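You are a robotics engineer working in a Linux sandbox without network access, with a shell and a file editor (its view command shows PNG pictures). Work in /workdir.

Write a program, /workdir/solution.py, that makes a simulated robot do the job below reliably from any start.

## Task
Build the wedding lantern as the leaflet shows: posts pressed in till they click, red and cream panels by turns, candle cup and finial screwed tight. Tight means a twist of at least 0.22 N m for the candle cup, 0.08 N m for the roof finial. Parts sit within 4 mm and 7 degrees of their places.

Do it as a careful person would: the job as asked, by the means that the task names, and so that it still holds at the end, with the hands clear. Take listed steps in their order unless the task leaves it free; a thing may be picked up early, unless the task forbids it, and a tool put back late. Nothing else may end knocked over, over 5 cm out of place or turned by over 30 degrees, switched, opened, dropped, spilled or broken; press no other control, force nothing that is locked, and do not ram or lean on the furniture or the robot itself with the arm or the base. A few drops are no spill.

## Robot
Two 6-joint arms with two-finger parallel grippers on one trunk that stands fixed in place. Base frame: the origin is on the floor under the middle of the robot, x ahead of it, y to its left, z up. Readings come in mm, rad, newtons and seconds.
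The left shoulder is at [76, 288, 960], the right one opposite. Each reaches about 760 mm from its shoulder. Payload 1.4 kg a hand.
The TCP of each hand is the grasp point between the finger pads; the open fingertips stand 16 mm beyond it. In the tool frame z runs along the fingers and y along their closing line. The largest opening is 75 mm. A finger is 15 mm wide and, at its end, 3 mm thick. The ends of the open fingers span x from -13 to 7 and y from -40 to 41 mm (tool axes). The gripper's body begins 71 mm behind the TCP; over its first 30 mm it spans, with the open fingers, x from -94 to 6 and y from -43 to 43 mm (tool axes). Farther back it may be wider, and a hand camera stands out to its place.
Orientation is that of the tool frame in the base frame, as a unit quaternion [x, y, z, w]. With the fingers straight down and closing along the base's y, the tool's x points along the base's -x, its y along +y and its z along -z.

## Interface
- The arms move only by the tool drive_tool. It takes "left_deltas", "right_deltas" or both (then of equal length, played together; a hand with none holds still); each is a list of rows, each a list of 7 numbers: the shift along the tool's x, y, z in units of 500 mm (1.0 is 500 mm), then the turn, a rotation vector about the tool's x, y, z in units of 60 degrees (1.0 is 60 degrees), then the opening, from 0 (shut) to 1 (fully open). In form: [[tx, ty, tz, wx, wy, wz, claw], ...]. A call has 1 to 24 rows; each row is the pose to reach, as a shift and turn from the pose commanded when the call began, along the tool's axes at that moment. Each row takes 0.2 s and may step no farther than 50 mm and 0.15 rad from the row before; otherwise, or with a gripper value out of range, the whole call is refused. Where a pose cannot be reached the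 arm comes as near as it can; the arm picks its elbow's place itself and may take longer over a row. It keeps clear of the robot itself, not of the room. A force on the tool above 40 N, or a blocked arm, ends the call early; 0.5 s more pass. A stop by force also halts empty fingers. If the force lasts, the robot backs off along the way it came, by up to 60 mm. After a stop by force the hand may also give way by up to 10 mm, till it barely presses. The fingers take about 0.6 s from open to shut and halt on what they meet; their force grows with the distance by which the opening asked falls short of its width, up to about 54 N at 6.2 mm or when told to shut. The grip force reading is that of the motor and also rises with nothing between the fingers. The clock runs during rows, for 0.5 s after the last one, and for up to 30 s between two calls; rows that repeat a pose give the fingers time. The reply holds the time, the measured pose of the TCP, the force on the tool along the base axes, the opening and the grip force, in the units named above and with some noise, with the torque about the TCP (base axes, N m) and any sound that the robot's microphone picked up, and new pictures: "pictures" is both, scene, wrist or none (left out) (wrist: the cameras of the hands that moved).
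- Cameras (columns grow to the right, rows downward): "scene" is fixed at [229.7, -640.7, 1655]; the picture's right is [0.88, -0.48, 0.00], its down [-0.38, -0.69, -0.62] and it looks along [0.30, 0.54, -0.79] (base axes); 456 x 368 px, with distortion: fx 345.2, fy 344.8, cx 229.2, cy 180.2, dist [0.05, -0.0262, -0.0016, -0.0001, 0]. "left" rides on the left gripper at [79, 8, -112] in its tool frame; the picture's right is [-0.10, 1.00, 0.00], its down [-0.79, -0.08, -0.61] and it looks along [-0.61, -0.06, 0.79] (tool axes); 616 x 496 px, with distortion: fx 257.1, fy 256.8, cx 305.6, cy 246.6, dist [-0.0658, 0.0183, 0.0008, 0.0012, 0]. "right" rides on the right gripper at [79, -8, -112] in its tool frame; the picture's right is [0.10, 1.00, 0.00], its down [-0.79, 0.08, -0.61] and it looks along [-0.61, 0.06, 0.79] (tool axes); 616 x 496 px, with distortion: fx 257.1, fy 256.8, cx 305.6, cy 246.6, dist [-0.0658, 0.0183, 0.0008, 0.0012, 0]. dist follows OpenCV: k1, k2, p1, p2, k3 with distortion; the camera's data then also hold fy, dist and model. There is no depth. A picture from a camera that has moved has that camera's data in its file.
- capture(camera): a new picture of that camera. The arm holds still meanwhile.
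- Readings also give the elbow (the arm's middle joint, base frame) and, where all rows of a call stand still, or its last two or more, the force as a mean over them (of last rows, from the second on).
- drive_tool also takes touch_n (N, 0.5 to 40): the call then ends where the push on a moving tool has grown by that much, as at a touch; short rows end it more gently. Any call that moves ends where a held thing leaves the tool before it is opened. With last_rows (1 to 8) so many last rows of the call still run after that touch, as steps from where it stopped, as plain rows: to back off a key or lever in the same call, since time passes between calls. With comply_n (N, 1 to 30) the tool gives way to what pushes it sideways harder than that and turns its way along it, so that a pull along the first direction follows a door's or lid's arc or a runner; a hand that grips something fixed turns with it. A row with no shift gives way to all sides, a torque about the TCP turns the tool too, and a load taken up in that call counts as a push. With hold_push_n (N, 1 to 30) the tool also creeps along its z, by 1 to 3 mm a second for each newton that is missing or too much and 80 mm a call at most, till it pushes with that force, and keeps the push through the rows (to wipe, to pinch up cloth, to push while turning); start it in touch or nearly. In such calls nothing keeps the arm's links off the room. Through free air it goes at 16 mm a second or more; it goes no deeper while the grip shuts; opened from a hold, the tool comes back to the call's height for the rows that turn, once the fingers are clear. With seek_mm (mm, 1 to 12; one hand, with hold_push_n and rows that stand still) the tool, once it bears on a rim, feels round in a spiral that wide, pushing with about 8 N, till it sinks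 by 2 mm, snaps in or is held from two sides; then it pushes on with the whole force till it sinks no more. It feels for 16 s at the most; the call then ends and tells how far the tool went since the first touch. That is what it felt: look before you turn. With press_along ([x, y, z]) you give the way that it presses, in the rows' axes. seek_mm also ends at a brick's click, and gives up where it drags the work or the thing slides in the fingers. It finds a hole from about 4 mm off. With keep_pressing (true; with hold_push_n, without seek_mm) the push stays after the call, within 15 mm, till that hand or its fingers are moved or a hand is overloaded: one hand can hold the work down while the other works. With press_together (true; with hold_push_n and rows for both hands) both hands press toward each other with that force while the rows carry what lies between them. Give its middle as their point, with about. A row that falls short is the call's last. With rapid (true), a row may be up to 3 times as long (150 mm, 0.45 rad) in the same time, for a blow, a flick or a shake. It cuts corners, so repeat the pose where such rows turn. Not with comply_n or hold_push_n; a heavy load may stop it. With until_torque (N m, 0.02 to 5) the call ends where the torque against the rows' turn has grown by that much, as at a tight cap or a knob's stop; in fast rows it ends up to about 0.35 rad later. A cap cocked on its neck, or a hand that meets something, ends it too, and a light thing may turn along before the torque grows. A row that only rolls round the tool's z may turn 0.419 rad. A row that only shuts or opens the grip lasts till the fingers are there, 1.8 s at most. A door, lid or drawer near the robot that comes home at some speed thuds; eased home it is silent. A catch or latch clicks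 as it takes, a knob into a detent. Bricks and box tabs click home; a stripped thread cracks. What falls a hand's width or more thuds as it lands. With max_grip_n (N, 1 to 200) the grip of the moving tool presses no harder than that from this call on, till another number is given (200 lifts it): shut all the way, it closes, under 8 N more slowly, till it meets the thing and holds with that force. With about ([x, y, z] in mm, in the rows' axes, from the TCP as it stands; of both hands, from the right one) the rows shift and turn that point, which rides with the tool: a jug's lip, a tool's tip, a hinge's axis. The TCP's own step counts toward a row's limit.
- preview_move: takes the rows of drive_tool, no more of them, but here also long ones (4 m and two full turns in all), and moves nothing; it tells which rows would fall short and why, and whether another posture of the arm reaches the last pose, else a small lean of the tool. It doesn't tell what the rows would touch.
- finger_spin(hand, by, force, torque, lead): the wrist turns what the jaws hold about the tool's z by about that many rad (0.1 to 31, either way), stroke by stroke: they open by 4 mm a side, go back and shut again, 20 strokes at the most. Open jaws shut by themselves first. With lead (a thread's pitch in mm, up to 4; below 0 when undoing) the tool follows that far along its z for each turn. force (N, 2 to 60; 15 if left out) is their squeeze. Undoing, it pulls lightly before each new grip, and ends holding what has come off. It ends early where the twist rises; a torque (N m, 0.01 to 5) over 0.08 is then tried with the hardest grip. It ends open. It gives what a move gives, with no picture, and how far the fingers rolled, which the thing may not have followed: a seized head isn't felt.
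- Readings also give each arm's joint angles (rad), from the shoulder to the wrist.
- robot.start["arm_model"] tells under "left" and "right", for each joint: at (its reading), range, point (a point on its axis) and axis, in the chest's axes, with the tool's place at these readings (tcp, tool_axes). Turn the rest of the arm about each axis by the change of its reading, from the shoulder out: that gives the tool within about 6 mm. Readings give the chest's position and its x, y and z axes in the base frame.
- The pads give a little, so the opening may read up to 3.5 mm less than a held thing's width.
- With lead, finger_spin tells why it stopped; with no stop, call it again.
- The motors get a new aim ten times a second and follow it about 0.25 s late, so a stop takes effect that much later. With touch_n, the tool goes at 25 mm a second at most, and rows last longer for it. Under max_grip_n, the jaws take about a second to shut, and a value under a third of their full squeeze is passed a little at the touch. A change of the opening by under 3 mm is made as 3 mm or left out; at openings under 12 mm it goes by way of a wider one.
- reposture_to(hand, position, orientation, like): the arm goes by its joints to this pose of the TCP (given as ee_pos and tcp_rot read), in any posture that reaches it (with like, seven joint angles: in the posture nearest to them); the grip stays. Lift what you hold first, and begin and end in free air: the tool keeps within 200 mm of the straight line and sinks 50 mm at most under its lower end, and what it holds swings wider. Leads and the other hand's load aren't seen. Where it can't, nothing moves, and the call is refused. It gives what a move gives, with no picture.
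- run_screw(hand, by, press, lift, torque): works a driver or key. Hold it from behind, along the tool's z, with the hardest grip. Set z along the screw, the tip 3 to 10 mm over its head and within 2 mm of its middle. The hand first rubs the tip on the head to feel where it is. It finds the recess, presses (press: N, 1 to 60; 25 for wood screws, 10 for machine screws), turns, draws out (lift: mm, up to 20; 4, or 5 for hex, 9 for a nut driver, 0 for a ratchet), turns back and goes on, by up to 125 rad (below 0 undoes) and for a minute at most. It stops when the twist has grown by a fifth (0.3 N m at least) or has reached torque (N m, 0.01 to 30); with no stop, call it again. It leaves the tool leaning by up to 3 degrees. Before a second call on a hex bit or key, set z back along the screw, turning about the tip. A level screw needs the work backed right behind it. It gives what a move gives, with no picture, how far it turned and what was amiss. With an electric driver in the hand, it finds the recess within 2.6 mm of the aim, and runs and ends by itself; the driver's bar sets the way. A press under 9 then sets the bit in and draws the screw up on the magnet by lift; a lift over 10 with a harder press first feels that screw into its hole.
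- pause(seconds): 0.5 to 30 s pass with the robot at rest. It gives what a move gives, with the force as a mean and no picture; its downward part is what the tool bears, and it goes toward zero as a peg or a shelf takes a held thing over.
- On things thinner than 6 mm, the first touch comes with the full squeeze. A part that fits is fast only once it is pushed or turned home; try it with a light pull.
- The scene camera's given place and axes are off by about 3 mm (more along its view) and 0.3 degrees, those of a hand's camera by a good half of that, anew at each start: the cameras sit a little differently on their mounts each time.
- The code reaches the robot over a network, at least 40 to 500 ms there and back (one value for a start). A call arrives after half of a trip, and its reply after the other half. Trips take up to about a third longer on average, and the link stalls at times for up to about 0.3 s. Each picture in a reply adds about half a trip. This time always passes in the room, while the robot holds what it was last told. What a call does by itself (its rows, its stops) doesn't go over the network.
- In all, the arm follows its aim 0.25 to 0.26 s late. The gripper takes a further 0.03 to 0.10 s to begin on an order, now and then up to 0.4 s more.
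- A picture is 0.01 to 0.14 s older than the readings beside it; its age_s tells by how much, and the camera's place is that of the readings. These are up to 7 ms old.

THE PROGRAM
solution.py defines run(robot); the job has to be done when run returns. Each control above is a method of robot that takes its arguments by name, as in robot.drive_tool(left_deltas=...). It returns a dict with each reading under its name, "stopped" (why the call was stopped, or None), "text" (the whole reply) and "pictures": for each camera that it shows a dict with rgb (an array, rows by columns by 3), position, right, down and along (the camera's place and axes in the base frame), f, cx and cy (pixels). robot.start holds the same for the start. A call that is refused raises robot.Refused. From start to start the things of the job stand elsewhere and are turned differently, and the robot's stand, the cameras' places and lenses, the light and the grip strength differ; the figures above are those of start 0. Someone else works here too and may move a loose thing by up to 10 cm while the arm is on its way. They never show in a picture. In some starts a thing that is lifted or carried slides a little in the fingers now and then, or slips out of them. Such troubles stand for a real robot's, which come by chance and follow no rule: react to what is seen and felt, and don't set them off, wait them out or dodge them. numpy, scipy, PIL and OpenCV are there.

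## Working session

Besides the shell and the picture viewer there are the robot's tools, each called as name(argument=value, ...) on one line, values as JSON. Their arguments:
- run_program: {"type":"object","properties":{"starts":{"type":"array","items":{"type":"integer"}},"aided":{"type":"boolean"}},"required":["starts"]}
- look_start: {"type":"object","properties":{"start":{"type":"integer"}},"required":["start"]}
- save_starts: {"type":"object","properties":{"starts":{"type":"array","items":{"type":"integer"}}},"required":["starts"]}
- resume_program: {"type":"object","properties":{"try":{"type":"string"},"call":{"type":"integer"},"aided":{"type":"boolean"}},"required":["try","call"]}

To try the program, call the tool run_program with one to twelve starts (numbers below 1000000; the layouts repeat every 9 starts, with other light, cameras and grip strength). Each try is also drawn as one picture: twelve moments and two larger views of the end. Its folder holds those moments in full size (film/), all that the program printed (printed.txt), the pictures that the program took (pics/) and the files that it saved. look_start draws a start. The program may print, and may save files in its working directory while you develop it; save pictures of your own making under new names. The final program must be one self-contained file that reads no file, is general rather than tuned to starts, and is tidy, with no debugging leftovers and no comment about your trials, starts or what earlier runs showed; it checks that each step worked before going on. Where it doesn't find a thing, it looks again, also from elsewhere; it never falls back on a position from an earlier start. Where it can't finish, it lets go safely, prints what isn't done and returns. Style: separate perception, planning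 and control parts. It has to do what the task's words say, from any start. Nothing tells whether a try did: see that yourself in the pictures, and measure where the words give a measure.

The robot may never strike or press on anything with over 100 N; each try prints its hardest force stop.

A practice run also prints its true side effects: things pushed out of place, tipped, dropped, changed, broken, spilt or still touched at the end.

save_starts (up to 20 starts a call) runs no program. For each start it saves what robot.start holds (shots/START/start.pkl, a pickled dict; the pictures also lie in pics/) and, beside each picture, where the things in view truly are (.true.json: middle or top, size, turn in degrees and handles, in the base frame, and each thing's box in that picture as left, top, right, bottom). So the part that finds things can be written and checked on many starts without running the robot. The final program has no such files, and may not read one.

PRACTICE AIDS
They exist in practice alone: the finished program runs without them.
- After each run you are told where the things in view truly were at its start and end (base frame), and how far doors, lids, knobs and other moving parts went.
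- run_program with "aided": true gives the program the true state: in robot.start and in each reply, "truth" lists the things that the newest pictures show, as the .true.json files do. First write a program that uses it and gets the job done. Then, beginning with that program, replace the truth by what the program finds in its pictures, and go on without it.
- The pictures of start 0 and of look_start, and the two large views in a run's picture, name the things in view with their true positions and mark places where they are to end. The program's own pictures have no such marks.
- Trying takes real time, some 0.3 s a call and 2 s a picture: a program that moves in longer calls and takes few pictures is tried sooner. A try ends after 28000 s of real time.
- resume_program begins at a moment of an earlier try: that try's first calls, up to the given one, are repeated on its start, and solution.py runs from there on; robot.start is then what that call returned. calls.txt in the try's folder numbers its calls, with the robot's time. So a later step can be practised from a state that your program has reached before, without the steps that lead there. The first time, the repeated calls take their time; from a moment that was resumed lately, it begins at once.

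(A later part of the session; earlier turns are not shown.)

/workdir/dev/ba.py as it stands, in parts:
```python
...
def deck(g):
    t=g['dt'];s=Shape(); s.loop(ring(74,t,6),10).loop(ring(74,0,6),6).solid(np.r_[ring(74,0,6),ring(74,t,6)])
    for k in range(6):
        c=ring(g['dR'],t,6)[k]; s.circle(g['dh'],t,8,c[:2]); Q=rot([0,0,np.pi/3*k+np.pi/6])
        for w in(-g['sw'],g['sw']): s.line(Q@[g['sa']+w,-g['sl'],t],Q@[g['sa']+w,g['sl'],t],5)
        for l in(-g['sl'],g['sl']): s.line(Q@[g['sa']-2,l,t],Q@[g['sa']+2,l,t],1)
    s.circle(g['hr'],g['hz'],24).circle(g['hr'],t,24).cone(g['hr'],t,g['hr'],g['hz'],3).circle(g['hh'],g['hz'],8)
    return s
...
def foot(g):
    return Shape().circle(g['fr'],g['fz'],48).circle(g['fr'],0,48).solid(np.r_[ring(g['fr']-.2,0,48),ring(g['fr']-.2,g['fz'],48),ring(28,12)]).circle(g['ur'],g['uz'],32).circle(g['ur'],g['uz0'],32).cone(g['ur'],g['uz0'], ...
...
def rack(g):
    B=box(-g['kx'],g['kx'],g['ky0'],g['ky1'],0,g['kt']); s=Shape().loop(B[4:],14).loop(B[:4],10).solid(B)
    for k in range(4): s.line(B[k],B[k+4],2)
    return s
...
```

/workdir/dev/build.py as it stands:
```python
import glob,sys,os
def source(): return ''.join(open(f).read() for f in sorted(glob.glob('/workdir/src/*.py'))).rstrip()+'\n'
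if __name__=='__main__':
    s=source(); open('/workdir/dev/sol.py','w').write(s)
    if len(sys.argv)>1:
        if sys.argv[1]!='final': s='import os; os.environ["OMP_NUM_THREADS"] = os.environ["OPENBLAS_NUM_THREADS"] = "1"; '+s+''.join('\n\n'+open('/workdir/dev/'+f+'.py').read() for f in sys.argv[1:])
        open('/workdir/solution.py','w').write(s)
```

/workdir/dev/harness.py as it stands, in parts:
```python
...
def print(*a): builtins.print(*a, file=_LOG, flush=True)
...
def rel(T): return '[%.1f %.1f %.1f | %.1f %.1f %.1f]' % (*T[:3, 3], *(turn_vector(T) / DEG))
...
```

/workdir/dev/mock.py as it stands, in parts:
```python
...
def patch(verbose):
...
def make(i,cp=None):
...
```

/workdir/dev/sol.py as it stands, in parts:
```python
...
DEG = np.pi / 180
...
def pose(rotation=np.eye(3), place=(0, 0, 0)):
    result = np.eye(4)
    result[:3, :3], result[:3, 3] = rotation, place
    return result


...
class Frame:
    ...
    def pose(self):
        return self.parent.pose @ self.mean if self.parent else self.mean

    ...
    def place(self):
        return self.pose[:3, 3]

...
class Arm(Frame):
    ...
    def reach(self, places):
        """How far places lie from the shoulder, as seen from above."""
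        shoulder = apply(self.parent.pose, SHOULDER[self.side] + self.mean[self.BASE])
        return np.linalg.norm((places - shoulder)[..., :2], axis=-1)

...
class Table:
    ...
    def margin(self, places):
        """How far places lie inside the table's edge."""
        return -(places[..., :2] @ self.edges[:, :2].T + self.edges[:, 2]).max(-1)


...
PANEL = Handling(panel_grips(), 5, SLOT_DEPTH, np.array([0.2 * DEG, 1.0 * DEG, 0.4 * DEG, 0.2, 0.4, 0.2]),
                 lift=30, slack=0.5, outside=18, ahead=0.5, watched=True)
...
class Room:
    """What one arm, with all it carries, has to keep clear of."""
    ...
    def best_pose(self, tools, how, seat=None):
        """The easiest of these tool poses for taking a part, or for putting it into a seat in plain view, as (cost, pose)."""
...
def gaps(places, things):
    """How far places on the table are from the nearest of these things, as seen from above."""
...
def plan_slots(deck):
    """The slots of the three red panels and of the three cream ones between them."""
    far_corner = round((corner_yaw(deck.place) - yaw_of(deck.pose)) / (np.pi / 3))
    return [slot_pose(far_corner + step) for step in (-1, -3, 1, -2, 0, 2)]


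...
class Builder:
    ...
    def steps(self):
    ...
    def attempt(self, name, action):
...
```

```bash
cd /workdir; cat src/e_planning.py src/f_control.py
```

```text
# ======================================================================================
# Planning
# ======================================================================================

RISE = 28.0             # how far over a grip the open fingers come and go
SEARCH = np.r_[np.zeros((2, 3)), ring(0.9, 0, 4), ring(1.7, 0, 6)]      # aims round a seat, try after try


class Stuck(Exception):
    """A step can't be done as things stand."""


def grip_pose(place, heading, pitch):
    return hand_pose(place, heading, pitch) @ level(*-PAD)


def round_grips(height, period=0.0, pitches=range(5, 80, 5)):
    """Grips on an upright cylinder as (penalty, tool poses that the thing's symmetry makes alike)."""
    step = period or 10 * DEG
    return [(pitch / 40, [grip_pose(Z * height, first + heading, pitch * DEG)
                          for heading in np.arange(0, 2 * np.pi - 1e-6, step)])
            for pitch in pitches for first in np.arange(0, step - 1e-6, 10 * DEG)]


def panel_grips():
    groups = []
    for pitch, ahead, depth in itertools.product(range(-30, 50, 5), (0, 5, 10), (8, 14)):
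        grip = grip_pose((0, ahead, PANEL_TOP - depth), np.pi / 2, pitch * DEG)
        groups.append((abs(pitch - 15) / 60 + ahead / 30 + (14 - depth) / 30, [grip, level(yaw=np.pi) @ grip]))
    return groups


def crown_grips():
    groups = []
    for pitch, way in itertools.product(range(10, 70, 5), (-1, 1)):
        grip = grip_pose((52, 0, 11), way * np.pi / 2, pitch * DEG)
        groups.append((pitch / 40, [level(yaw=(index + 0.5) * np.pi / 3) @ grip for index in range(6)]))
    return groups


def eaves_grips():
    """Grips from above and below on the roof's edge, with the lower fingertip just off the table."""
    return [(0.0, [level(yaw=(index + 0.5) * np.pi / 3) @ hand_pose((-59.5, 0, 14), 0, 65 * DEG) @ level(z=-16, yaw=roll)])
            for index in range(6) for roll in (-np.pi / 2, np.pi / 2)]


def alike(shape, where):
    """The poses that the symmetry of a shape makes the same."""
    return [where @ level(yaw=yaw) for yaw in np.arange(0, 2 * np.pi - 1e-6, shape.period or 10 * DEG)]


def nearest_alike(shape, yaw, keyed=True):
    """The turn nearest to a given one at which a shape looks as it does unturned; any turn if it isn't keyed."""
    return yaw - wrap(yaw, shape.period) if shape.period and keyed else yaw


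def nearest_seat(thing, goal):
    """The pose just like a goal that is nearest to the thing's present turn."""
    return goal @ level(yaw=nearest_alike(thing.shape, yaw_of(inverse(goal) @ thing.pose)))


def sits(thing, base, seat):
    return thing.parent is base and math.dist(thing.mean[:3, 3], seat[:3, 3]) < 3.5


def tool_for(thing, goal):
    """The tool pose that brings a held thing to a goal."""
    return nearest_seat(thing, goal) @ inverse(thing.mean)


def stand(side, azimuth, out, up, pitch):
    """A tool pose that faces away from the shoulder; the angles are given in degrees."""
    place = SHOULDER[side] * [1, 1, 0] + turn(Z * azimuth * DEG) @ [out, 0, up]
    return hand_pose(place, azimuth * DEG, pitch * DEG)


def rest_pose(side):
    return stand(side, -10 * MIRROR[side], 300, 1000, 10)


OUTLOOKS = [(side, stand(side, *where)) for side, *where in (
    ("left", -25, 400, 1000, 15), ("right", 25, 400, 1000, 15), ("right", 30, 470, 940, 25), ("left", -35, 470, 940, 25),
    ("left", 5, 430, 980, 20), ("right", -10, 430, 980, 20), ("right", 45, 400, 960, 10), ("left", -50, 400, 960, 10))]


@dataclasses.dataclass
class Handling:
    """How a part is held and put in."""

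    grips: list
    width: float                # of the part between the pads
    depth: float                # how far over its seat it first meets the lantern
    play: np.ndarray            # how exactly it lies in its seat
    keyed: bool = True          # whether its seat sets its turn
    rolls: bool = False         # whether it is held by a round hub
    sideways: bool = False      # whether the fingers come from the side, not from above
    lift: float = 20.0          # how far it is raised straight out of where it waits
    slack: float = 0.8          # how near it has to be lined up
    rest: float = 2.0           # how far over its seat it may come to rest before it is pressed or screwed
    squeeze: float = 200.0
    spare: float = 16.0         # how much wider than the part the fingers open
    outside: float = 0.0        # how far outside its seat it is brought first
    ahead: float = 0.0          # how far ahead of its seat it is aimed
    watched: bool = False       # whether it takes the other hand's camera to see it go in
    loose: float = 1.0          # how far over its seat it surely still turns freely
    torque: float = 0.0         # to which it is tightened, in N m

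    @property
    def opening(self):
        return self.width + self.spare

    @property
    def height(self):
        """Where the pads hold it."""
        return apply(self.grips[0][1][0], PAD)[2]

    def mouth(self, seat):
        """Points round where the part goes in."""
        return apply(seat, ring(7, self.depth + 1, 8))

    def retreat(self, tool):
        """From a grip to where the open fingers are clear of the part."""
        return RISE * (-unit(tool[:3, 2] * [1, 1, 0]) + 0.2 * Z if self.sideways else Z)

    def approach(self, seat):
        """From the seat to where the part is brought first."""
        return Z * (self.depth + 10) + seat[:3, 0] * self.outside


DECK = Handling(round_grips(DECK_TOP + 11, np.pi / 3), 32.4, STUD_TOP - FOOT_TOP, spread(0.2, 1, 0.4, 0.3),
                keyed=False, rolls=True, slack=1.0, rest=3, spare=20)
CUP = Handling(round_grips(21), 40, 8, spread(0.7, 0, 0.4, 0.7), rest=6.8, torque=0.33)
CANDLE = Handling(round_grips(29), 31, CUP_TOP - CUP_FLOOR, spread(0.3, 0, 0.4, 0.4), slack=0.6, rest=3, squeeze=20)
POST = Handling(round_grips(96), 12.8, POST_FOOT, spread(0.2, 0, 0.15, 0.3), lift=22, rest=9.7, spare=18)
PANEL = Handling(panel_grips(), 5, SLOT_DEPTH, np.array([0.2 * DEG, 1.0 * DEG, 0.4 * DEG, 0.2, 0.4, 0.2]),
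                 lift=30, slack=0.5, outside=18, ahead=0.5, watched=True)
CROWN = Handling(crown_grips(), 24.2, POST_TOP - POST_SHOULDER, spread(0.2, 0.5, 0.5, 0.5), rest=3)
ROOF = Handling(round_grips(48, np.pi / 3, range(5, 90, 5)), 26, CROWN_TOP - ROOF_SEAT, spread(0.3, 1.5, 1, 0.5),
                rolls=True, rest=3, spare=20, watched=True)
EAVES = Handling(eaves_grips(), 10, 0, np.zeros(6), squeeze=8, spare=10, sideways=True)
FINIAL = Handling(round_grips(11.5), 24, ROOF_STUD_TOP - ROOF_HUB_TOP, spread(0.7, 0, 0.4, 0.7),
                  slack=0.6, rest=11, loose=2.5, torque=0.17)


class Room:
    """What one arm, with all it carries, has to keep clear of."""

    def __init__(self, world, side, ignored=(), with_other_arm=True):
        self.arm, self.eye = world.arms[side], world.cameras[side].mean[:3, 3]
        carried = world.load_of(self.arm)
        self.load = [(thing.shape, inverse(self.arm.pose) @ thing.pose) for thing in carried if thing not in ignored]
        self.obstacles = []
        for thing in world.things:
            is_near = thing.found or (thing.root in (world.foot, world.rack) and thing.root.haunts)
            if is_near and thing not in carried and thing not in ignored:
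                self.add(thing.shape, thing.pose)
        for other in world.arms.values():
            for shape, where in other.bodies() if with_other_arm and other is not self.arm else ():
                self.add(shape, where, 15.0)

    def add(self, shape, where, berth=0.0):
        self.obstacles.append((shape, inverse(where), apply(where, shape.cloud), apply(where, shape.middle), berth))

    def gap(self, bodies, limit):
        """The least distance of these bodies from the obstacles and the table, up to a limit."""
        least = limit
        for shape, where in bodies:
            middle, cloud, back = apply(where, shape.middle), apply(where, shape.cloud), inverse(where)
            least = min(least, cloud[:, 2].min() - TABLE_Z)
            for other, other_back, other_cloud, other_middle, berth in self.obstacles:
                if math.dist(middle, other_middle) < shape.radius + other.radius + least + berth and least > -5:
                    least = min(other.distance(apply(other_back, cloud), least + berth),
                                shape.distance(apply(back, other_cloud), least + berth)) - berth
        return least

    def clearance(self, angles, width, limit=20.0, loaded=True):
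        bodies = self.arm.bodies(angles, width)
        load = [(shape, bodies[0][1] @ held) for shape, held in self.load if loaded]
        return min(self.gap(bodies[:1] + load, limit), self.gap(bodies[1:], limit + 6) - 6)

    def strain(self, tool, *moves):
        """How awkward a tool pose, and those that these moves lead to from it, are for the joints."""
        postures = [self.arm.angles_for(shifted(tool, move)) for move in (np.zeros(3), *moves)]
        margin = min(map(joint_margin, postures))
        if margin < 0.05:
            return np.inf
        elbow, (*_, swing, roll) = min(angles[2] for angles in postures), postures[0]
        return 6 * max(0.3 - margin, 0) + 2 * max(1.05 - elbow, 0) + 0.15 * roll ** 2 + 0.3 * (swing - np.pi / 2) ** 2

    def screened(self, tool, points):
        """The share of these points that the hand's camera can't see from a tool pose."""
        hidden = np.zeros(len(points), bool)
        for shape, back, *_ in self.obstacles:
            hidden |= shape.hides(apply(back @ tool, self.eye), apply(back, points), 2.0, 12.0)
        return hidden.mean()

    def best_pose(self, tools, how, seat=None):
        """The easiest of these tool poses for taking a part, or for putting it into a seat in plain view, as (cost, pose)."""
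        best, approach, width = (np.inf, None), Z * RISE if seat is None else how.approach(seat), how.opening
        for cost, index in sorted((self.strain(tool, approach, Z * RISE), index) for index, tool in enumerate(tools)):
            if cost >= best[0]:
                break
            raised = shifted(tools[index], Z * approach[2] / 2)
            gap = min(self.clearance(self.arm.angles_for(tool), width, 8.0, loaded=False) 
                      for tool in (tools[index], *([] if how.sideways else [raised]), shifted(tools[index], how.retreat(tools[index]))))
            cost += (8 - gap) ** 2 / 40
            if seat is not None:
                cost += 2 * self.screened(raised, how.mouth(seat))
            if gap > 1 and cost < best[0]:
                best = cost, tools[index]
        return best

    def plain_view(self, tool, points):
        """A free pose near a tool pose at which these points, which ride on the tool, show against the table."""
        best = np.inf, tool
        for away, heading in [(0, 0), *itertools.product((20, 40, 60, 85), np.arange(12) * np.pi / 6)]:
            moved = shifted(tool, turn(Z * heading) @ X * away)
            eye, angles = apply(moved, self.eye), self.arm.angles_for(moved)
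            rays = apply(moved, points) - eye
            cost = away + 200 * self.screened(moved, eye + rays * (TABLE_Z - eye[2]) / np.minimum(rays[:, 2:], -1))
            if cost < best[0] and joint_margin(angles) > 0.08 and self.clearance(angles, self.arm.width) > 9:
                best = cost, moved
        return best[1]

    def route(self, goal, width):
        """A free way to a posture, as a list of joint angles with straight lines between them."""
        ends = [self.arm.angles, goal]
        if joint_margin(ends[1]) < 0:
            raise Stuck("a place is out of reach")
        if self.shortest_way(ends, width, 12.0):
            return ends
        nodes = ends + self.via_points([self.arm.pose, self.arm.bodies(goal)[0][1]])
        for berth in (12.0, 7.0, 3.5):
            way = self.shortest_way(nodes, width, berth)
            if way:
                return way
        raise Stuck("there is no free way for the arm")

    def shortest_way(self, nodes, width, berth):
        """A way from the first node to the second that keeps a berth, or less of it near its ends."""
        end_gaps = np.array([self.clearance(angles, width, berth) for angles in nodes[:2]])
        end_gaps = np.minimum(0.7 * end_gaps, end_gaps - 0.7)
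        places = np.array([tool_pose(self.arm.side, angles)[:3, 3] for angles in nodes])
        turns = np.linalg.norm(np.array(nodes)[:, None] - nodes, axis=2)
        lengths = np.linalg.norm(places[:, None] - places, axis=2) + 100 * turns + 30

        def is_free(first, second):
            count = int(lengths[first, second] / 14) + 2
            for share in sorted(np.linspace(0, 1, count), key=lambda share: abs(share - 0.5)):
                angles = nodes[first] + share * (nodes[second] - nodes[first])
                away = np.linalg.norm(tool_pose(self.arm.side, angles)[:3, 3] - places[:2], axis=1)
                if self.clearance(angles, width, berth + 1) < min(berth, (end_gaps + away * berth / 90).min()):
                    return False
            return True

        checked = set()
        while True:
            distances, before = dijkstra(lengths, indices=0, return_predecessors=True)
            if np.isinf(distances[1]):
                return None
            way = [1]
            while way[0] != 0:
                way.insert(0, before[way[0]])
            for leg in zip(way, way[1:]):
                if leg not in checked and not is_free(*leg):
                    lengths[leg] = lengths[leg[::-1]] = np.inf
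                    break
                checked.add(leg)
            else:
                return [nodes[index] for index in way]

    def via_points(self, tools):
        """Postures above and short of these tool poses, pitched up as far as the reach asks."""
        nodes = []
        for tool, up, back in itertools.product(tools, (0, 30, 70, 120, 170), (0, 50, 120)):
            inward = -turn(Z * bearing(self.arm.side, tool[:3, 3])) @ X
            for pitch in np.arange(0, 60, 8) * DEG if up or back else ():
                lifted = pose(turn(np.cross(Z, inward) * pitch) @ tool[:3, :3], tool[:3, 3] + Z * up + inward * back)
                angles = self.arm.angles_for(lifted)
                if joint_margin(angles) > 0.06:
                    nodes += [angles] if self.clearance(angles, self.arm.width) > 6 else []
                    break
        return nodes


def plan_transfer(world, thing, how, goal, sides=SIDES):
    """The arm and the grip, in the thing's frame, that best take it to a pose or one just like it."""
    best = np.inf, None, None
    for side in sides:
        room = Room(world, side, world.load_of(thing), with_other_arm=False)
        for penalty, group in sorted(how.grips, key=lambda grip: grip[0]):
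            if penalty >= best[0]:
                break
            cost = penalty + room.best_pose([goal @ grip for grip in group], how, goal)[0]
            if cost < best[0]:
                taking, tool = room.best_pose([thing.pose @ grip for grip in group], how)
                if cost + taking < best[0]:
                    best = cost + taking, side, inverse(thing.pose) @ tool
    return best[1:]


def plan_watch(world, side, thing, goal):
    """A free tool pose from which a hand's camera sees the other hand put a thing in, from the side."""
    room, worker = Room(world, side), thing.parent
    for shape, where in worker.bodies(worker.angles_for(goal @ inverse(thing.mean))):
        room.add(shape, where, 15.0)
    points = np.vstack([apply(where, thing.shape.cloud[::5]) for where in (goal, thing.pose)])
    middle, other_way = points.mean(0), unit((thing.place - world.cameras[worker.side].place)[:2])
    sight, best = turn(-Y * 17 * DEG) @ Z, (np.inf, None)
    for turned, pitch, away in itertools.product(range(-80, 81, 20), (15, 30, 45, 60), (230, 280, 330, 400)):
        heading = bearing(side, middle) + turned * DEG
        tool = hand_pose((0, 0, 0), heading, pitch * DEG)
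        tool[:3, 3] = middle - apply(tool, room.eye + away * sight)
        cost = room.strain(tool) + away / 200 + 1.5 * (other_way @ [np.cos(heading), np.sin(heading)]) ** 2
        if cost < best[0]:
            cost += 4 * room.screened(tool, points)
        if cost < best[0] and room.clearance(room.arm.angles_for(tool), room.arm.width, 25) > 20:
            best = cost, tool
    return best[1]


def plan_stroke(world, thing, how):
    """The arm, the first and last heading and the pitch of the best clockwise stroke round a screwed part."""
    best, place = (-8, None), thing.place + Z * how.height
    for side, pitch in itertools.product(SIDES, np.arange(10, 65, 5) * DEG):
        room, run = Room(world, side, [thing], with_other_arm=False), []
        for heading in bearing(side, place) + np.arange(55, -56, -5) * DEG:
            angles = room.arm.angles_for(grip_pose(place, heading, pitch))
            if joint_margin(angles) < 0.12 or room.clearance(angles, how.opening, 8.0) < 4:
                run = []
                continue
            run = (run if sum(ease for _, ease in run) > 0 else []) + [(heading, min((angles[2] - Arm.STRETCHED) / (8 * DEG) + 0.5, 1))]
            score = sum(ease for _, ease in run) - pitch / (8 * DEG)
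            if score > best[0] and room.best_pose([grip_pose(place, run[len(run) // 2][0], pitch)], how)[0] < np.inf:
                best = score, side, run[0][0], heading, pitch
    if best[1] is None:
        raise Stuck(f"there is no room to turn the {thing.name}")
    return best[1:]


def gaps(places, things):
    """How far places on the table are from the nearest of these things, as seen from above."""
    result = np.full(len(places), 500.0)
    for thing in things:
        edges = ConvexHull(apply(thing.pose, thing.shape.cloud)[:, :2]).equations
        result = np.minimum(result, (places[:, :2] @ edges[:, :2].T + edges[:, 2]).max(1))
    return result


def lack(amount, wanted):
    return np.maximum(wanted - amount, 0) ** 2


def plan_site(world, table):
    """Where the lantern has to stand for the right hand to reach all its slots, and the left its top."""
    places = table.places
    costs = (lack(-world.arms["right"].reach(places), -468) / 80
             + lack(-world.arms["left"].reach(places), -590) / 1500 + lack(table.margin(places), 78) / 40
             + lack(gaps(places, [world.rack]), 125) / 300 + np.linalg.norm(places - world.foot.place, axis=1) / 150)
    return places[costs.argmin()]


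def corner_yaw(site):
    """The deck's turn at which a corner points at the right shoulder."""
    return bearing("right", site)


def plan_slots(deck):
    """The slots of the three red panels and of the three cream ones between them."""
    far_corner = round((corner_yaw(deck.place) - yaw_of(deck.pose)) / (np.pi / 3))
    return [slot_pose(far_corner + step) for step in (-1, -3, 1, -2, 0, 2)]


def distance_from_way(places, start, end):
    along = np.clip((places - start) @ (end - start) / max(math.dist(start, end) ** 2, 1), 0, 1)
    return np.linalg.norm(places - start - np.multiply.outer(along, end - start), axis=-1)


def in_the_way(thing, start, site):
    """Whether a thing stands too near the lantern's way to its site."""
    size = thing.shape.radius
    return distance_from_way(thing.place, start, site) < size + 75 or math.dist(thing.place, site) < max(size + 100, 160)


def plan_spots(world, table, thing, site):
    """Free places on the table, the best first, where a thing can wait for the left arm."""
    places, size = table.places, thing.shape.radius
    others = [other for other in world.known() if other is not thing and other.parent is None]
    costs = (world.arms["left"].reach(places) / 100 + np.linalg.norm(places - thing.place, axis=1) / 300
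             + lack(table.margin(places), size + 45) / 60 + lack(gaps(places, others), size + 50) / 200
             + lack(gaps(places, [world.rack]), size + 110) / 1000
             + lack(np.linalg.norm(places - site, axis=1), size + 150) / 400
             + lack(distance_from_way(places, world.foot.place, site), size + 100) / 20)
    for other in (world.crown, world.roof):
        if other in others:
            costs += lack(distance_from_way(places, SHOULDER["left"] * [1, 1, 0] + Z * TABLE_Z, other.place), size + 90) / 1500
    spots = []
    while len(spots) < 8:
        spots.append(places[costs.argmin()])
        costs[np.linalg.norm(places - spots[-1], axis=1) < 40] = np.inf
    return spots


# ======================================================================================
# Control
# ======================================================================================

class Halted(Stuck):
    """The robot ended a move early."""


class Hand:
    """Moves one arm to true poses."""

    def __init__(self, robot, world, side):
        self.robot, self.world, self.side, self.arm = robot, world, side, world.arms[side]
        self.aim = self.arm.reading         # the pose last commanded, in the readings' terms
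        self.trim = np.eye(4)               # how far the command has to lie beyond the wanted reading
        self.aim_is_sure = False
        self.opening, self.squeeze = self.arm.width, 200.0
        self.reply, self.said = robot.start, ""

    def call(self, control, **arguments):
        self.reply = control(**arguments)
        self.said += self.reply["text"]
        self.world.read(self.reply)
        return self.reply

    def drive(self, aims, openings=None, **options):
        """Plays commanded poses as rows, with the present opening of the fingers or one for each."""
        rows, claws = [], []
        for aim, opening in zip(aims, openings or itertools.repeat(self.opening)):
            last = rows[-1] if rows else self.aim
            step = inverse(last) @ aim
            count = int(max(np.linalg.norm(step[:3, 3]) / 45, np.linalg.norm(turn_vector(step)) / 0.14)) + 1
            rows += [between(last, aim, (index + 1) / count) for index in range(count)]
            claws += [float(np.clip(opening / FULL_OPENING, 0, 1))] * count
        for first in range(0, len(rows), 24):
            steps = [inverse(self.aim) @ row for row in rows[first:first + 24]]
            deltas = [[*map(float, step[:3, 3] / 500), *map(float, turn_vector(step) / (60 * DEG)), claw]
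                      for step, claw in zip(steps, claws[first:])]
            self.call(self.robot.drive_tool, **{f"{self.side}_deltas": deltas}, **options)
            self.aim = rows[first:first + 24][-1]
            if self.reply["stopped"] or "out of reach" in self.reply["text"]:
                self.aim, self.trim, self.aim_is_sure = self.arm.reading, np.eye(4), False
                raise Halted(self.reply["stopped"] or "the arm fell short")

    def regain_aim(self):
        """Commands the present pose outright, since rows only add to a command that a stop has changed."""
        if not self.aim_is_sure:
            self.aim, self.trim, self.aim_is_sure = self.arm.reading, np.eye(4), True
            self.call(self.robot.reposture_to, hand=self.side, position=self.aim[:3, 3].tolist(),
                      orientation=Rotation.from_matrix(self.aim[:3, :3]).as_quat().tolist(),
                      like=list(self.reply[f"{self.side}_joint angles"]))

    def reading_for(self, target):
        angles = self.arm.angles_for(target)
        if joint_margin(angles) < -0.02:
            raise Stuck("a place is out of reach")
        return tool_pose(self.side, angles)

    def slide(self, target, step=12.0, **options):
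        """Goes straight to a true pose."""
        goal = self.reading_for(target) @ self.trim
        way = inverse(self.aim) @ goal
        count = int(max(np.linalg.norm(way[:3, 3]), 250 * np.linalg.norm(turn_vector(way))) / step) + 1
        self.drive([between(self.aim, goal, (index + 1) / count) for index in range(count)], **options)

    def travel(self, target, step=30.0, opening=None):
        """Goes to a true pose round all that is in the way; the fingers change their opening in free air."""
        self.regain_aim()
        room = Room(self.world, self.side)
        if opening is not None and abs(opening - self.opening) > 3:
            widths = np.linspace(self.opening, opening, 4)
            if any(room.clearance(self.arm.angles, width) < 6 for width in widths):
                for angles in room.via_points([self.arm.pose]):
                    if all(room.clearance(angles, width) > 10 for width in widths):
                        self.follow(room.route(angles, self.arm.width), step)
                        break
            self.set_opening(opening)
        self.follow(room.route(self.arm.angles_for(target), self.arm.width), step)
        self.learn_lag()

    def follow(self, way, step):
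        """Plays a list of joint angles, easing in and out of each leg."""
        self.trim, aims = np.eye(4), []
        for start, end in zip(way, way[1:]):
            leg = inverse(tool_pose(self.side, start)) @ tool_pose(self.side, end)
            length = max(np.linalg.norm(leg[:3, 3]), 250 * np.linalg.norm(turn_vector(leg)))
            shares = np.linspace(0, np.pi, int(1.4 * length / step) + 3)[1:]
            aims += [tool_pose(self.side, start + (end - start) * (1 - np.cos(share)) / 2) for share in shares]
        self.drive(aims)

    def leant(self, target, point):
        """The target, leant a little about a point on the tool if that spares the first joint a move."""
        wrist, pivot = apply(target, -TCP_FROM_WRIST), apply(target, point)
        across = turn(Z * bearing(self.side, wrist)) @ Y
        lever = wrist - pivot
        angle = (apply(self.arm.pose, -TCP_FROM_WRIST) - wrist) @ across / np.linalg.norm(np.cross(lever, across))
        if abs(angle) > 0.9 * DEG:
            return target
        return level(*pivot) @ pose(turn(unit(np.cross(lever, across)) * angle)) @ level(*-pivot) @ target

    def learn_lag(self):
        """Averages how far the tool rests off its command; it hunts round that place."""
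        self.trim = between(self.trim, inverse(self.arm.reading) @ self.aim, 0.3)

    def miss(self, target, point):
        """How far the command would have to move a point on the tool to reach a true pose; height counts less."""
        aim = self.reading_for(target) @ self.trim
        turned = np.linalg.norm(turn_vector(inverse(aim) @ self.aim))
        return max(np.linalg.norm((apply(aim, point) - apply(self.aim, point)) * [1, 1, 0.3]), turned / DEG * 0.7)

    def settle(self, target, point=np.zeros(3)):
        """Makes a small, exact move in free air."""
        self.slide(self.leant(target, point), 4)
        self.learn_lag()

    def press(self, target, force, point):
        """Goes to a true pose while it pushes down at a point of the room with a growing force, and lets up."""
        start, end = self.aim, self.reading_for(target) @ self.trim
        shares = np.linspace(0, 1, int(force / 4) + 3)
        loads = [pushing(self.side, between(start, end, share), -Z * force * share, point) for share in shares]
        try:
            self.drive(loads[1:] + loads[-1:] * 2)
            self.drive([pushing(self.side, end, -Z * force * share, point) for share in shares[-2::-1]])
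        except Halted:
            self.drive([end])

    def haul(self, target, force):
        """Slides a thing that the fingers hold to a true pose, pulling and lifting with a force."""
        start = self.arm.pose
        way = (target - start)[:3, 3]
        readings = [self.reading_for(between(start, target, share))
                    for share in np.linspace(0, 1, int(np.linalg.norm(way) / 6) + 4)]
        self.drive([pushing(self.side, reading, force * (unit(way) + Z), reading[:3, 3]) for reading in readings])
        self.drive([between(self.aim, readings[-1], share) for share in (0.5, 1)])
        self.trim = np.eye(4)

    def sweep(self, targets):
        """Goes through a row of true poses that lie close together."""
        self.drive([self.reading_for(target) @ self.trim for target in targets])

    def stroke(self, targets):
        """Shuts the open fingers, sweeps through true poses, opens them and comes back."""
        aims = [self.aim] + [self.reading_for(target) @ self.trim for target in targets]
        self.drive(aims + aims[-1:] + aims[::-1], [0] * (len(aims) + 1) + [self.opening] * len(aims), max_grip_n=200)

    def wind(self, targets, torque):
        """Turns something clockwise pose by pose, and tells whether it came to resist with a torque."""
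        for target in targets:
            self.sweep([target])
            print("      twist %.2f" % self.twist(), self.reply[f"{self.side}_moment"], self.force())
            if self.twist() > torque + 0.08:
                return True
        return False

    def twist(self):
        """The torque about the upright with which the hand turns something clockwise."""
        lag = turn_vector(self.arm.reading @ inverse(self.aim))[2]
        return (0.8 * STIFFNESS[5] * lag + self.reply[f"{self.side}_moment"][2]) / 2

    def set_opening(self, opening, squeeze=200.0):
        self.opening, self.squeeze = opening, squeeze
        self.drive([self.aim], max_grip_n=squeeze)
        return self.arm.width

    def load(self):
        """The thing that the fingers are believed to hold, if any."""
        return next((thing for thing in self.world.things if thing.parent is self.arm), None)

    def force(self):
        return np.array(self.reply[f"{self.side}_wrist_force"])

    def view(self, camera=None):
        """A new picture of this hand's camera or of the scene, with the arm at rest."""
        self.drive([self.aim], pictures="scene" if camera else "wrist")
        return View(self.world, camera or self.side, self.reply["pictures"][camera or self.side])

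    def look(self, *first):
        """Which things a new picture shows where they are believed to be."""
        return observe(self.view(), first)
```

```bash
cd /workdir/dev; cat mock.py; python3 build.py; (OMP_NUM_THREADS=1 python3 mock.py 0 1 2 3 4 > /tmp/m1.txt 2>&1 & OMP_NUM_THREADS=1 python3 mock.py 5 6 7 8 > /tmp/m2.txt 2>&1; wait); cat /tmp/m1.txt /tmp/m2.txt | cut -c1-400 | head -60
```

```text
"""planning-only dry run: the belief is the truth"""
import os; os.environ['OMP_NUM_THREADS']=os.environ['OPENBLAS_NUM_THREADS']='1'
from util import *
import sys,traceback,builtins
class Refused(Exception): pass
class Mock:
    Refused=Refused
    def __init__(s,start):
        s.start=start; s.t=0; s.n=0; s.pics=0; s.tool={k:pose(Rotation.from_quat(start[k+'_tcp_rot']).as_matrix(),start[k+'_ee_pos']) for k in SIDES}; s.width={k:75. for k in SIDES}; s.least=9; s.minel=9
    def note(s,k,q): s.minel=min(s.minel,q[2]/DEG)
    def reply(s,text='',mom=0):
        s.n+=1; r=dict(stopped=None,text=text+'snap',time_s=s.t,pictures={})
        for k in SIDES:
            q=joint_angles(k,s.tool[k]); r.update({k+'_ee_pos':s.tool[k][:3,3],k+'_tcp_rot':Rotation.from_matrix(s.tool[k][:3,:3]).as_quat(),k+'_width':s.width[k],k+'_joint angles':np.insert(q,2,0),k+'_moment':[0,0,mom],k+'_wrist_force':[0,0,0]})
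        return r
    def reposture_to(s,**a): s.t+=1; return s.reply()
    def drive_tool(s,pictures=None,**a):
        mom=0; w=s.b.world
        for k in SIDES:
            rows=a.get(k+'_deltas')
            if not rows: continue
            T0=s.tool[k]; s.t+=.2*len(rows)+.8
            for row in rows:
                T=T0@pose(turn(np.array(row[3:6])*60*DEG),np.array(row[:3])*500); m=joint_margin(joint_angles(k,T)); s.least=min(s.least,m)
                if m<-.03: return s.reply('out of reach')
                s.note(k,joint_angles(k,T)); arm=w.arms[k]; pad=apply(arm.bodies(joint_angles(k,T))[0][1],PAD)
                hows={w.deck:DECK,w.cup:CUP,w.candle:CANDLE,w.crown:CROWN,w.roof:ROOF,w.finial:FINIAL,**{p:POST for p in w.posts},**{p:PANEL for p in w.panels}}
                near=min(hows,key=lambda t:abs(np.linalg.norm(apply(inverse(t.pose),pad)-Z*hows[t].height)-52*(t is w.crown))) if row[6]==0 else None
                if near and s.width[k]<=hows[near].width and hows[near].torque and isinstance(near.parent,Thing):
                    seat=HUB_TOP if near is w.cup else ROOF_HUB_TOP; near.mean=near.mean.copy()
                    near.mean[2,3]+=turn_vector(T@inverse(s.tool[k]))[2]/2/np.pi*1.25
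                    if near.mean[2,3]<=seat: near.mean[2,3]=seat; mom=1.5
                new=hows[near].width-1 if near else row[6]*75
                if abs(new-s.width[k])>3: s.t+=.7
                s.width[k]=new; s.tool[k]=T
        return s.reply(mom=mom)
class V:
    def __init__(s,h): s.world=h.world; s.name=h.side; s.camera=h.world.cameras[h.side]
def view(h,*a): h.drive([h.aim]); h.robot.pics+=1; return V(h)
def patch(verbose):
    sol.Hand.view=view; sol.rel=rel
    sol.observe=lambda v,first=(),skipped=():{t:True for t in v.world.known()}
    sol.track=lambda v,ts:{t:True for t in ts}
    sol.follow_slip=lambda *a:True; sol.follow_lean=lambda *a:0.
    sol.detect=lambda *a,**k:True
    sol.print=(lambda *a:print(*a)) if verbose else (lambda *a:None if str(a[0]).startswith(' ') and 'stroke' not in a[0] else print('    !',*a))
    def off(self,hand,thing,base,seat):
        o=inverse(base.pose@seat)@thing.pose
        if thing.name in('candle cup','finial'): o[2,3]=5
        return o
    sol.Builder.offset_in_contact=off
    if os.path.exists('mock_more.py'): exec(open('mock_more.py').read(),globals())
def make(i,cp=None):
    if cp:
        c=pickle.load(open('/workdir/runs/%s.pkl'%cp,'rb')); r=Mock(c['start']); b=r.b=Builder(r); restore(b.world,c['snap'])
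        for k,h in b.hands.items(): r.tool[k]=h.aim=h.arm.reading; h.opening=c['hands'][k][2]; r.width[k]=h.arm.width
        return b
    rg=np.random.default_rng(i); s,tr=shot(i%18); r=Mock(s); b=r.b=Builder(r); w=b.world; L=layout(i%18)
    sh=rg.normal(size=2)*4
    for t,u in zip(w.loose,L.loose): t.put(None,shifted(u.pose,[*sh,0]),np.zeros(6))
    for t in w.things: t.found=True
    w.belief.frames[0].mean=pose(turn(np.array([0,-.7,0])*DEG+rg.normal(size=3)*.3*DEG),np.r_[14+sh[0],sh[1],-1]+rg.normal(size=3)*[3,3,2])
    for a in w.arms.values(): a.mean[:6]=np.clip(rg.normal(size=6),-2,2)*np.array([1.2,1,1,3,2,2.5])*DEG; a.mean[7:10]=np.array([.4,0,.8])*DEG
    return b
def play(b,first=None,trace=False):
    steps=b.steps(); names=[n for n,_ in steps]; t0=time.process_time(); out=[]
    for n,a in steps[names.index(first) if first else 0:]:
        t=b.robot.t
        if trace:
            try: a()
            except Stuck: traceback.print_exc(); return
        elif not b.attempt(n,a): print('  FAILED',n); break
        out.append("%.0f/%.0f"%(b.robot.t-t,b.robot.minel)); b.robot.minel=99
    else: b.let_go()
    print('  t %.0f calls %d pics %d cpu %.0f least %.2f'%(b.robot.t,b.robot.n,b.robot.pics,time.process_time()-t0,b.robot.least),' '.join(out),flush=True)
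if __name__=='__main__':
    patch(False)
    for i in map(int,sys.argv[1:]): print(i); play(make(i))
0
    !    stroke right 70 35
    !    stroke right 110 10
    !    stroke right 110 25
  t 1357 calls 773 pics 197 cpu 24 least 0.04 19/9 35/59 252/48 30/58 51/58 19/64 32/49 33/47 30/51 36/49 37/56 37/49 48/33 50/61 66/50 49/63 56/39 59/61 47/58 42/57 324/53
1
    !    stroke left 70 60
    !    stroke right 110 10
    !    stroke right 110 35
  t 1394 calls 782 pics 197 cpu 24 least 0.13 19/9 40/45 271/46 39/58 50/58 20/52 32/48 28/49 34/40 32/54 36/58 40/57 53/35 51/55 65/33 48/64 55/37 60/56 47/67 42/51 326/57
2
    !    stroke left 90 60
    !    stroke right 110 10
    !    stroke right 110 25
  t 1368 calls 778 pics 191 cpu 24 least 0.08 21/9 35/57 265/50 31/59 54/56 19/63 32/48 29/52 34/40 32/52 37/52 39/56 50/31 50/55 60/51 49/73 56/41 59/61 43/66 43/58 327/53
3
    !    stroke right 110 40
    !    stroke right 110 10
    !    stroke right 110 30
  t 1365 calls 763 pics 189 cpu 25 least 0.12 20/9 34/59 234/55 30/60 53/54 19/62 35/56 36/47 36/48 38/50 38/50 40/51 53/36 53/62 57/46 51/62 61/39 60/55 46/62 42/62 324/52
4
    !    stroke right 80 25
    !    stroke right 110 10
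    !    stroke right 110 25
  t 1385 calls 780 pics 192 cpu 25 least 0.09 20/9 33/54 262/49 30/56 64/55 19/64 33/46 34/36 31/50 37/52 37/57 40/49 51/35 51/62 60/44 49/64 56/35 60/59 45/58 43/49 327/52
5
    !    stroke right 55 30
    !    stroke right 110 10
    !    stroke right 110 30
  t 1409 calls 795 pics 199 cpu 23 least 0.09 19/9 34/55 286/48 30/59 51/62 19/60 33/54 33/48 30/48 34/48 32/54 36/55 53/33 50/58 54/62 49/60 56/31 59/56 46/59 71/58 328/57
6
    !    stroke right 95 40
    !    stroke right 110 10
    !    stroke right 110 25
  t 1370 calls 777 pics 196 cpu 24 least 0.12 19/9 34/55 241/47 30/69 54/55 23/62 32/61 30/50 35/42 37/52 38/52 39/57 53/32 51/58 65/63 50/71 57/42 60/62 45/61 43/53 330/52
7
    !    stroke left 100 60
    !    stroke right 110 10
    ! red panel 1: no grip reaches the red panel 1
    ! red panel 1: no grip reaches the red panel 1
    ! red panel 1: no grip reaches the red panel 1
    ! red panel 1: no grip reaches the red panel 1
    ! red panel 1: no grip reaches the red panel 1
    ! red panel 1: no grip reaches the red panel 1
    ! red panel 1: no grip reaches the red panel 1
    ! red panel 1: no grip reaches the red panel 1
    ! red panel 1: no grip reaches the red panel 1
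    ! red panel 1: no grip reaches the red panel 1
    ! red panel 1: no grip reaches the red panel 1
    ! red panel 1: no grip reaches the red panel 1
  FAILED red panel 1
  t 644 calls 332 pics 79 cpu 15 least 0.07 18/9 39/58 253/48 38/57 66/60 19/62 33/58 31/59 35/37 36/49 36/53 39/53
8
    !    stroke left 110 55
    !    stroke right 110 10
    !    stroke right 110 30
  t 1393 calls 775 pics 189 cpu 23 least 0.04 19/9 38/64 232/53 30/62 75/61 33/58 32/56 29/55 35/47 37/54 38/39 40/61 50/31 50/60 59/42 48/69 55/37 59/55 47/59 47/50 335/53
```

```bash
cd /workdir/dev; cat > t23.py <<'EOF'
from mock import *
patch(False)
i=int(sys.argv[1]); b=make(i); w=b.world
print('arm errs',{k:a.mean[:6]/DEG for k,a in w.arms.items()})
for n,a in b.steps():
    if n=='red panel 1': break
    b.attempt(n,a)
print('foot',w.foot.place,'reach',w.arms['right'].reach(w.foot.place),w.arms['left'].reach(w.foot.place),'rack',rel(w.rack.pose), 'gap', gaps(w.foot.place[None],[w.rack]), 'margin', b.table.margin(w.foot.place[None]))
for p,slot in zip(w.panels,plan_slots(w.deck)):
    room=Room(w,'right',[p],with_other_arm=False); goal=w.deck.pose@slot
    put=[room.best_pose([goal@g for g in gr],PANEL,goal)[0] for _,gr in PANEL.grips]
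    take=[room.best_pose([p.pose@g for g in gr],PANEL)[0] for _,gr in PANEL.grips]
    put=np.array(put).reshape(-1,6).min(1); take=np.array(take).reshape(-1,6).min(1)
    print(p.name,'reach',round(w.arms['right'].reach(p.place)),round(w.arms['right'].reach(goal[:3,3]))); print('  put ',put); print('  take',take)
EOF
OMP_NUM_THREADS=1 python3 t23.py 7
```

```text
arm errs {'left': array([-0.59, -0.62,  0.49,  1.07,  0.21, -2.33]), 'right': array([-0.04,  0.7 , -1.34, -1.37, -3.8 , -3.22])}
    !    stroke left 100 60
    !    stroke right 110 10
foot [449.26 -38.92 740.  ] reach 472.2123047815551 521.5338600302649 rack [495.1 -308.8 740.0 | -0.0 -0.0 -116.0] gap [99.49] margin [69.7]
red panel 1 reach 491 517
  put  [1.87 2.1  2.37 2.71  inf  inf  inf  inf  inf  inf  inf  inf 4.72 3.28 2.77 2.64]
  take [ inf  inf  inf  inf  inf  inf  inf  inf 0.98 0.24 0.11 0.12 0.25  inf  inf  inf]
red panel 2 reach 458 430
  put  [1.78 1.89 2.02 2.17 3.35 4.19 3.17 2.53 2.18 2.18 2.2  2.22 2.25 2.28 2.31 2.41]
  take [ inf  inf  inf  inf  inf  inf 1.87 0.43 0.07 0.08 0.08 0.09 0.11 0.12 0.13 0.15]
red panel 3 reach 429 474
  put  [ inf  inf  inf  inf  inf  inf  inf  inf 2.89 2.01 2.01 2.01 2.01 2.01 2.01 2.08]
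  take [ inf  inf  inf  inf  inf 1.68 0.39 0.04 0.05 0.06 0.06 0.07 0.08 0.09 0.1  0.11]
cream panel 1 reach 406 475
  put  [ inf  inf  inf  inf  inf  inf  inf  inf 2.97 2.03 2.   2.   2.   2.   2.   2.07]
  take [ inf  inf  inf  inf  inf 0.73 0.03 0.03 0.03 0.04 0.04 0.05 0.05 0.06 0.07 0.07]
cream panel 2 reach 388 516
  put  [1.25 1.47 1.74 2.35 4.24  inf  inf  inf  inf  inf  inf  inf 4.29 3.08 2.79 2.66]
  take [ inf  inf  inf  inf 1.24 0.4  0.01 0.02 0.02 0.02 0.02 0.02 0.03 0.03 0.04 0.04]
cream panel 3 reach 378 429
  put  [2.25 2.37 2.5  2.66  inf 4.16 3.35 2.68 2.2  2.22 2.16 2.17 2.2  2.22 2.25 2.3 ]
  take [ inf  inf  inf  inf 1.05 0.23 0.01 0.01 0.01 0.01 0.01 0.01 0.01 0.01 0.01 0.01]
```

```bash
cd /workdir; cat src/a_geometry.py | sed -n 1,186p
```

```text
"""Builds the wedding lantern: deck, candle cup, candle, posts, panels, crown, roof and finial.

The readings of the arms are off by degrees, so one Kalman filter holds the errors of the
arms and cameras together with the poses of all parts, and every picture refines it by fitting
the parts' edges. Units are mm, rad and N. Poses are 4 x 4 matrices; twists are (turn, shift).
"""
import collections
import contextlib
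import dataclasses
import functools
import itertools
import math

import cv2
import numpy as np
from scipy.linalg import block_diag
from scipy.sparse.csgraph import dijkstra
from scipy.spatial import ConvexHull
from scipy.spatial.transform import Rotation

# ======================================================================================
# Geometry
# ======================================================================================

DEG = np.pi / 180
X, Y, Z = np.eye(3)


def turn(vector):
    """The rotation matrix of a rotation vector."""
    return cv2.Rodrigues(np.asarray(vector, float))[0]


def turn_vector(matrix):
    return Rotation.from_matrix(matrix[:3, :3]).as_rotvec()


def pose(rotation=np.eye(3), place=(0, 0, 0)):
    result = np.eye(4)
    result[:3, :3], result[:3, 3] = rotation, place
    return result


def level(x=0.0, y=0.0, z=0.0, yaw=0.0):
    """An upright pose."""
    return pose(turn(Z * yaw), (x, y, z))


def shifted(start, shift):
    return pose(start[:3, :3], start[:3, 3] + shift)


def inverse(transform):
    back = transform[:3, :3].T
    return pose(back, -back @ transform[:3, 3])


def apply(transform, points):
    return np.asarray(points, float) @ transform[:3, :3].T + transform[:3, 3]


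def adjoint(transform):
    """Carries a twist from the axes of a pose to those of its parent."""
    rotation = transform[:3, :3]
    result = np.zeros((6, 6))
    result[:3, :3] = result[3:, 3:] = rotation
    result[3:, :3] = np.cross(transform[:3, 3], rotation.T).T
    return result


def between(first, second, share):
    """The pose at a share of the straight way from one pose to another."""
    rotation = turn(turn_vector(first)) @ turn(turn_vector(inverse(first) @ second) * share)
    return pose(rotation, first[:3, 3] + (second - first)[:3, 3] * share)


def unit(vectors):
    return vectors / np.maximum(np.linalg.norm(vectors, axis=-1, keepdims=True), 1e-12)


def wrap(angle, period=2 * np.pi):
    return (angle + period / 2) % period - period / 2


def yaw_of(transform):
    return np.arctan2(transform[1, 0], transform[0, 0])


def tilt_of(transform):
    return np.arccos(np.clip(transform[2, 2], -1, 1))


def ring(radius, z, count=20):
    angles = np.arange(count) * 2 * np.pi / count
    return np.c_[radius * np.cos(angles), radius * np.sin(angles), np.full(count, float(z))]


def box(xs, ys, zs):
    return np.array(list(itertools.product(xs, ys, zs)), float)


# ======================================================================================
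# Arm kinematics
# ======================================================================================

SIDES = ("left", "right")
SHOULDER = {"left": np.array([60.0, 300, 960]), "right": np.array([60.0, -300, 960])}
MIRROR = {"left": -1, "right": 1}
JOINT_LOW = np.array([-2.583, -1.536, 0.45, -1.536, 0.035, -2.059])
JOINT_HIGH = np.array([3.019, 2.059, 3.054, 1.536, 3.107, 2.059])
SHOULDER_STEP, UPPER_ARM, FOREARM, WRIST_STEP = 20.0, 264.0, (245.0, 60.0), 74.0
TCP_FROM_WRIST = np.array([44.0, 0, 166.3])
TOOL_IN_FLANGE = turn(Y * np.pi / 2)
PAD = np.array([0.0, 0, 9])                             # the point of the pads that is put on a thing
FULL_OPENING = 75.0
STIFFNESS = np.array([250, 250, 250, 10, 10, 10.0])     # of the joints, N m per rad


def joint_frames(side, angles):
    """The frames of the six joints and of the tool, and the joints' axes."""
    mirror = MIRROR[side]
    chain = ((SHOULDER[side], Z * mirror, 0), (X * SHOULDER_STEP, Y, 0),
             (Z * UPPER_ARM, Y, np.pi / 2), ((FOREARM[0], 0, FOREARM[1]), Y, 0),
             (X * WRIST_STEP, -Z * mirror, np.pi / 2), ((0, 0, 0), X * mirror, 0))
    frame, frames, axes = np.eye(4), [], []
    for (step, axis, zero), angle in zip(chain, angles):
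        frame = frame @ pose(turn(axis * (angle - zero)), step)
        frames.append(frame)
        axes.append(frame[:3, :3] @ axis)
    frames.append(frame @ pose(TOOL_IN_FLANGE, TOOL_IN_FLANGE @ TCP_FROM_WRIST))
    return np.array(frames), np.array(axes)


def tool_pose(side, angles):
    return joint_frames(side, angles)[0][-1]


def joint_angles(side, tool):
    """The elbow-up joint angles for a tool pose, or None where it is too far away."""
    mirror = MIRROR[side]
    wrist = apply(tool, -TCP_FROM_WRIST) - SHOULDER[side]
    azimuth = np.arctan2(wrist[1], wrist[0])
    flange = turn(-Z * azimuth) @ tool[:3, :3] @ TOOL_IN_FLANGE.T
    dip = np.arctan2(-flange[2, 0], flange[0, 0])
    swing = np.arcsin(np.clip(flange[1, 0], -1, 1))
    rest = (turn(Y * dip) @ turn(Z * swing)).T @ flange
    out = np.hypot(wrist[0], wrist[1]) - SHOULDER_STEP - WRIST_STEP * np.cos(dip)
    up = wrist[2] + WRIST_STEP * np.sin(dip)
    forearm = np.hypot(*FOREARM)
    cosine = (out ** 2 + up ** 2 - UPPER_ARM ** 2 - forearm ** 2) / (2 * UPPER_ARM * forearm)
    if abs(cosine) > 1:
        return None
    bend = np.arccos(cosine)
    lean = np.arctan2(out, up) - np.arctan2(forearm * np.sin(bend), UPPER_ARM + forearm * cosine)
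    elbow = bend + np.arctan2(FOREARM[1], FOREARM[0])
    return np.array([mirror * azimuth, lean, elbow, dip - lean - elbow + np.pi / 2,
                     np.pi / 2 - mirror * swing, mirror * np.arctan2(rest[2, 1], rest[1, 1])])


def joint_margin(angles):
    """How far the nearest joint is from its limit."""
    if angles is None:
        return -1.0
    return min((angles - JOINT_LOW).min(), (JOINT_HIGH - angles).min())


def pushing(side, tool, force, point):
    """The command that makes the soft joints push with a force at a point while the tool stays put."""
    angles = joint_angles(side, tool)
    if angles is None:
        return tool
    frames, axes = joint_frames(side, angles)
    torques = (np.cross(point - frames[:6, :3, 3], force) * axes).sum(1) / 1000
    return tool_pose(side, np.clip(angles + torques / STIFFNESS, JOINT_LOW, JOINT_HIGH))


def hand_pose(place, heading, pitch):
    """A tool pose with a level closing line and the fingers pitched from down toward a heading."""
    return pose(turn(Z * heading) @ turn(Y * (np.pi - pitch)), place)


def bearing(side, place):
    """The direction from a shoulder to a place."""
    return np.arctan2(place[1] - SHOULDER[side][1], place[0] - SHOULDER[side][0])
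```

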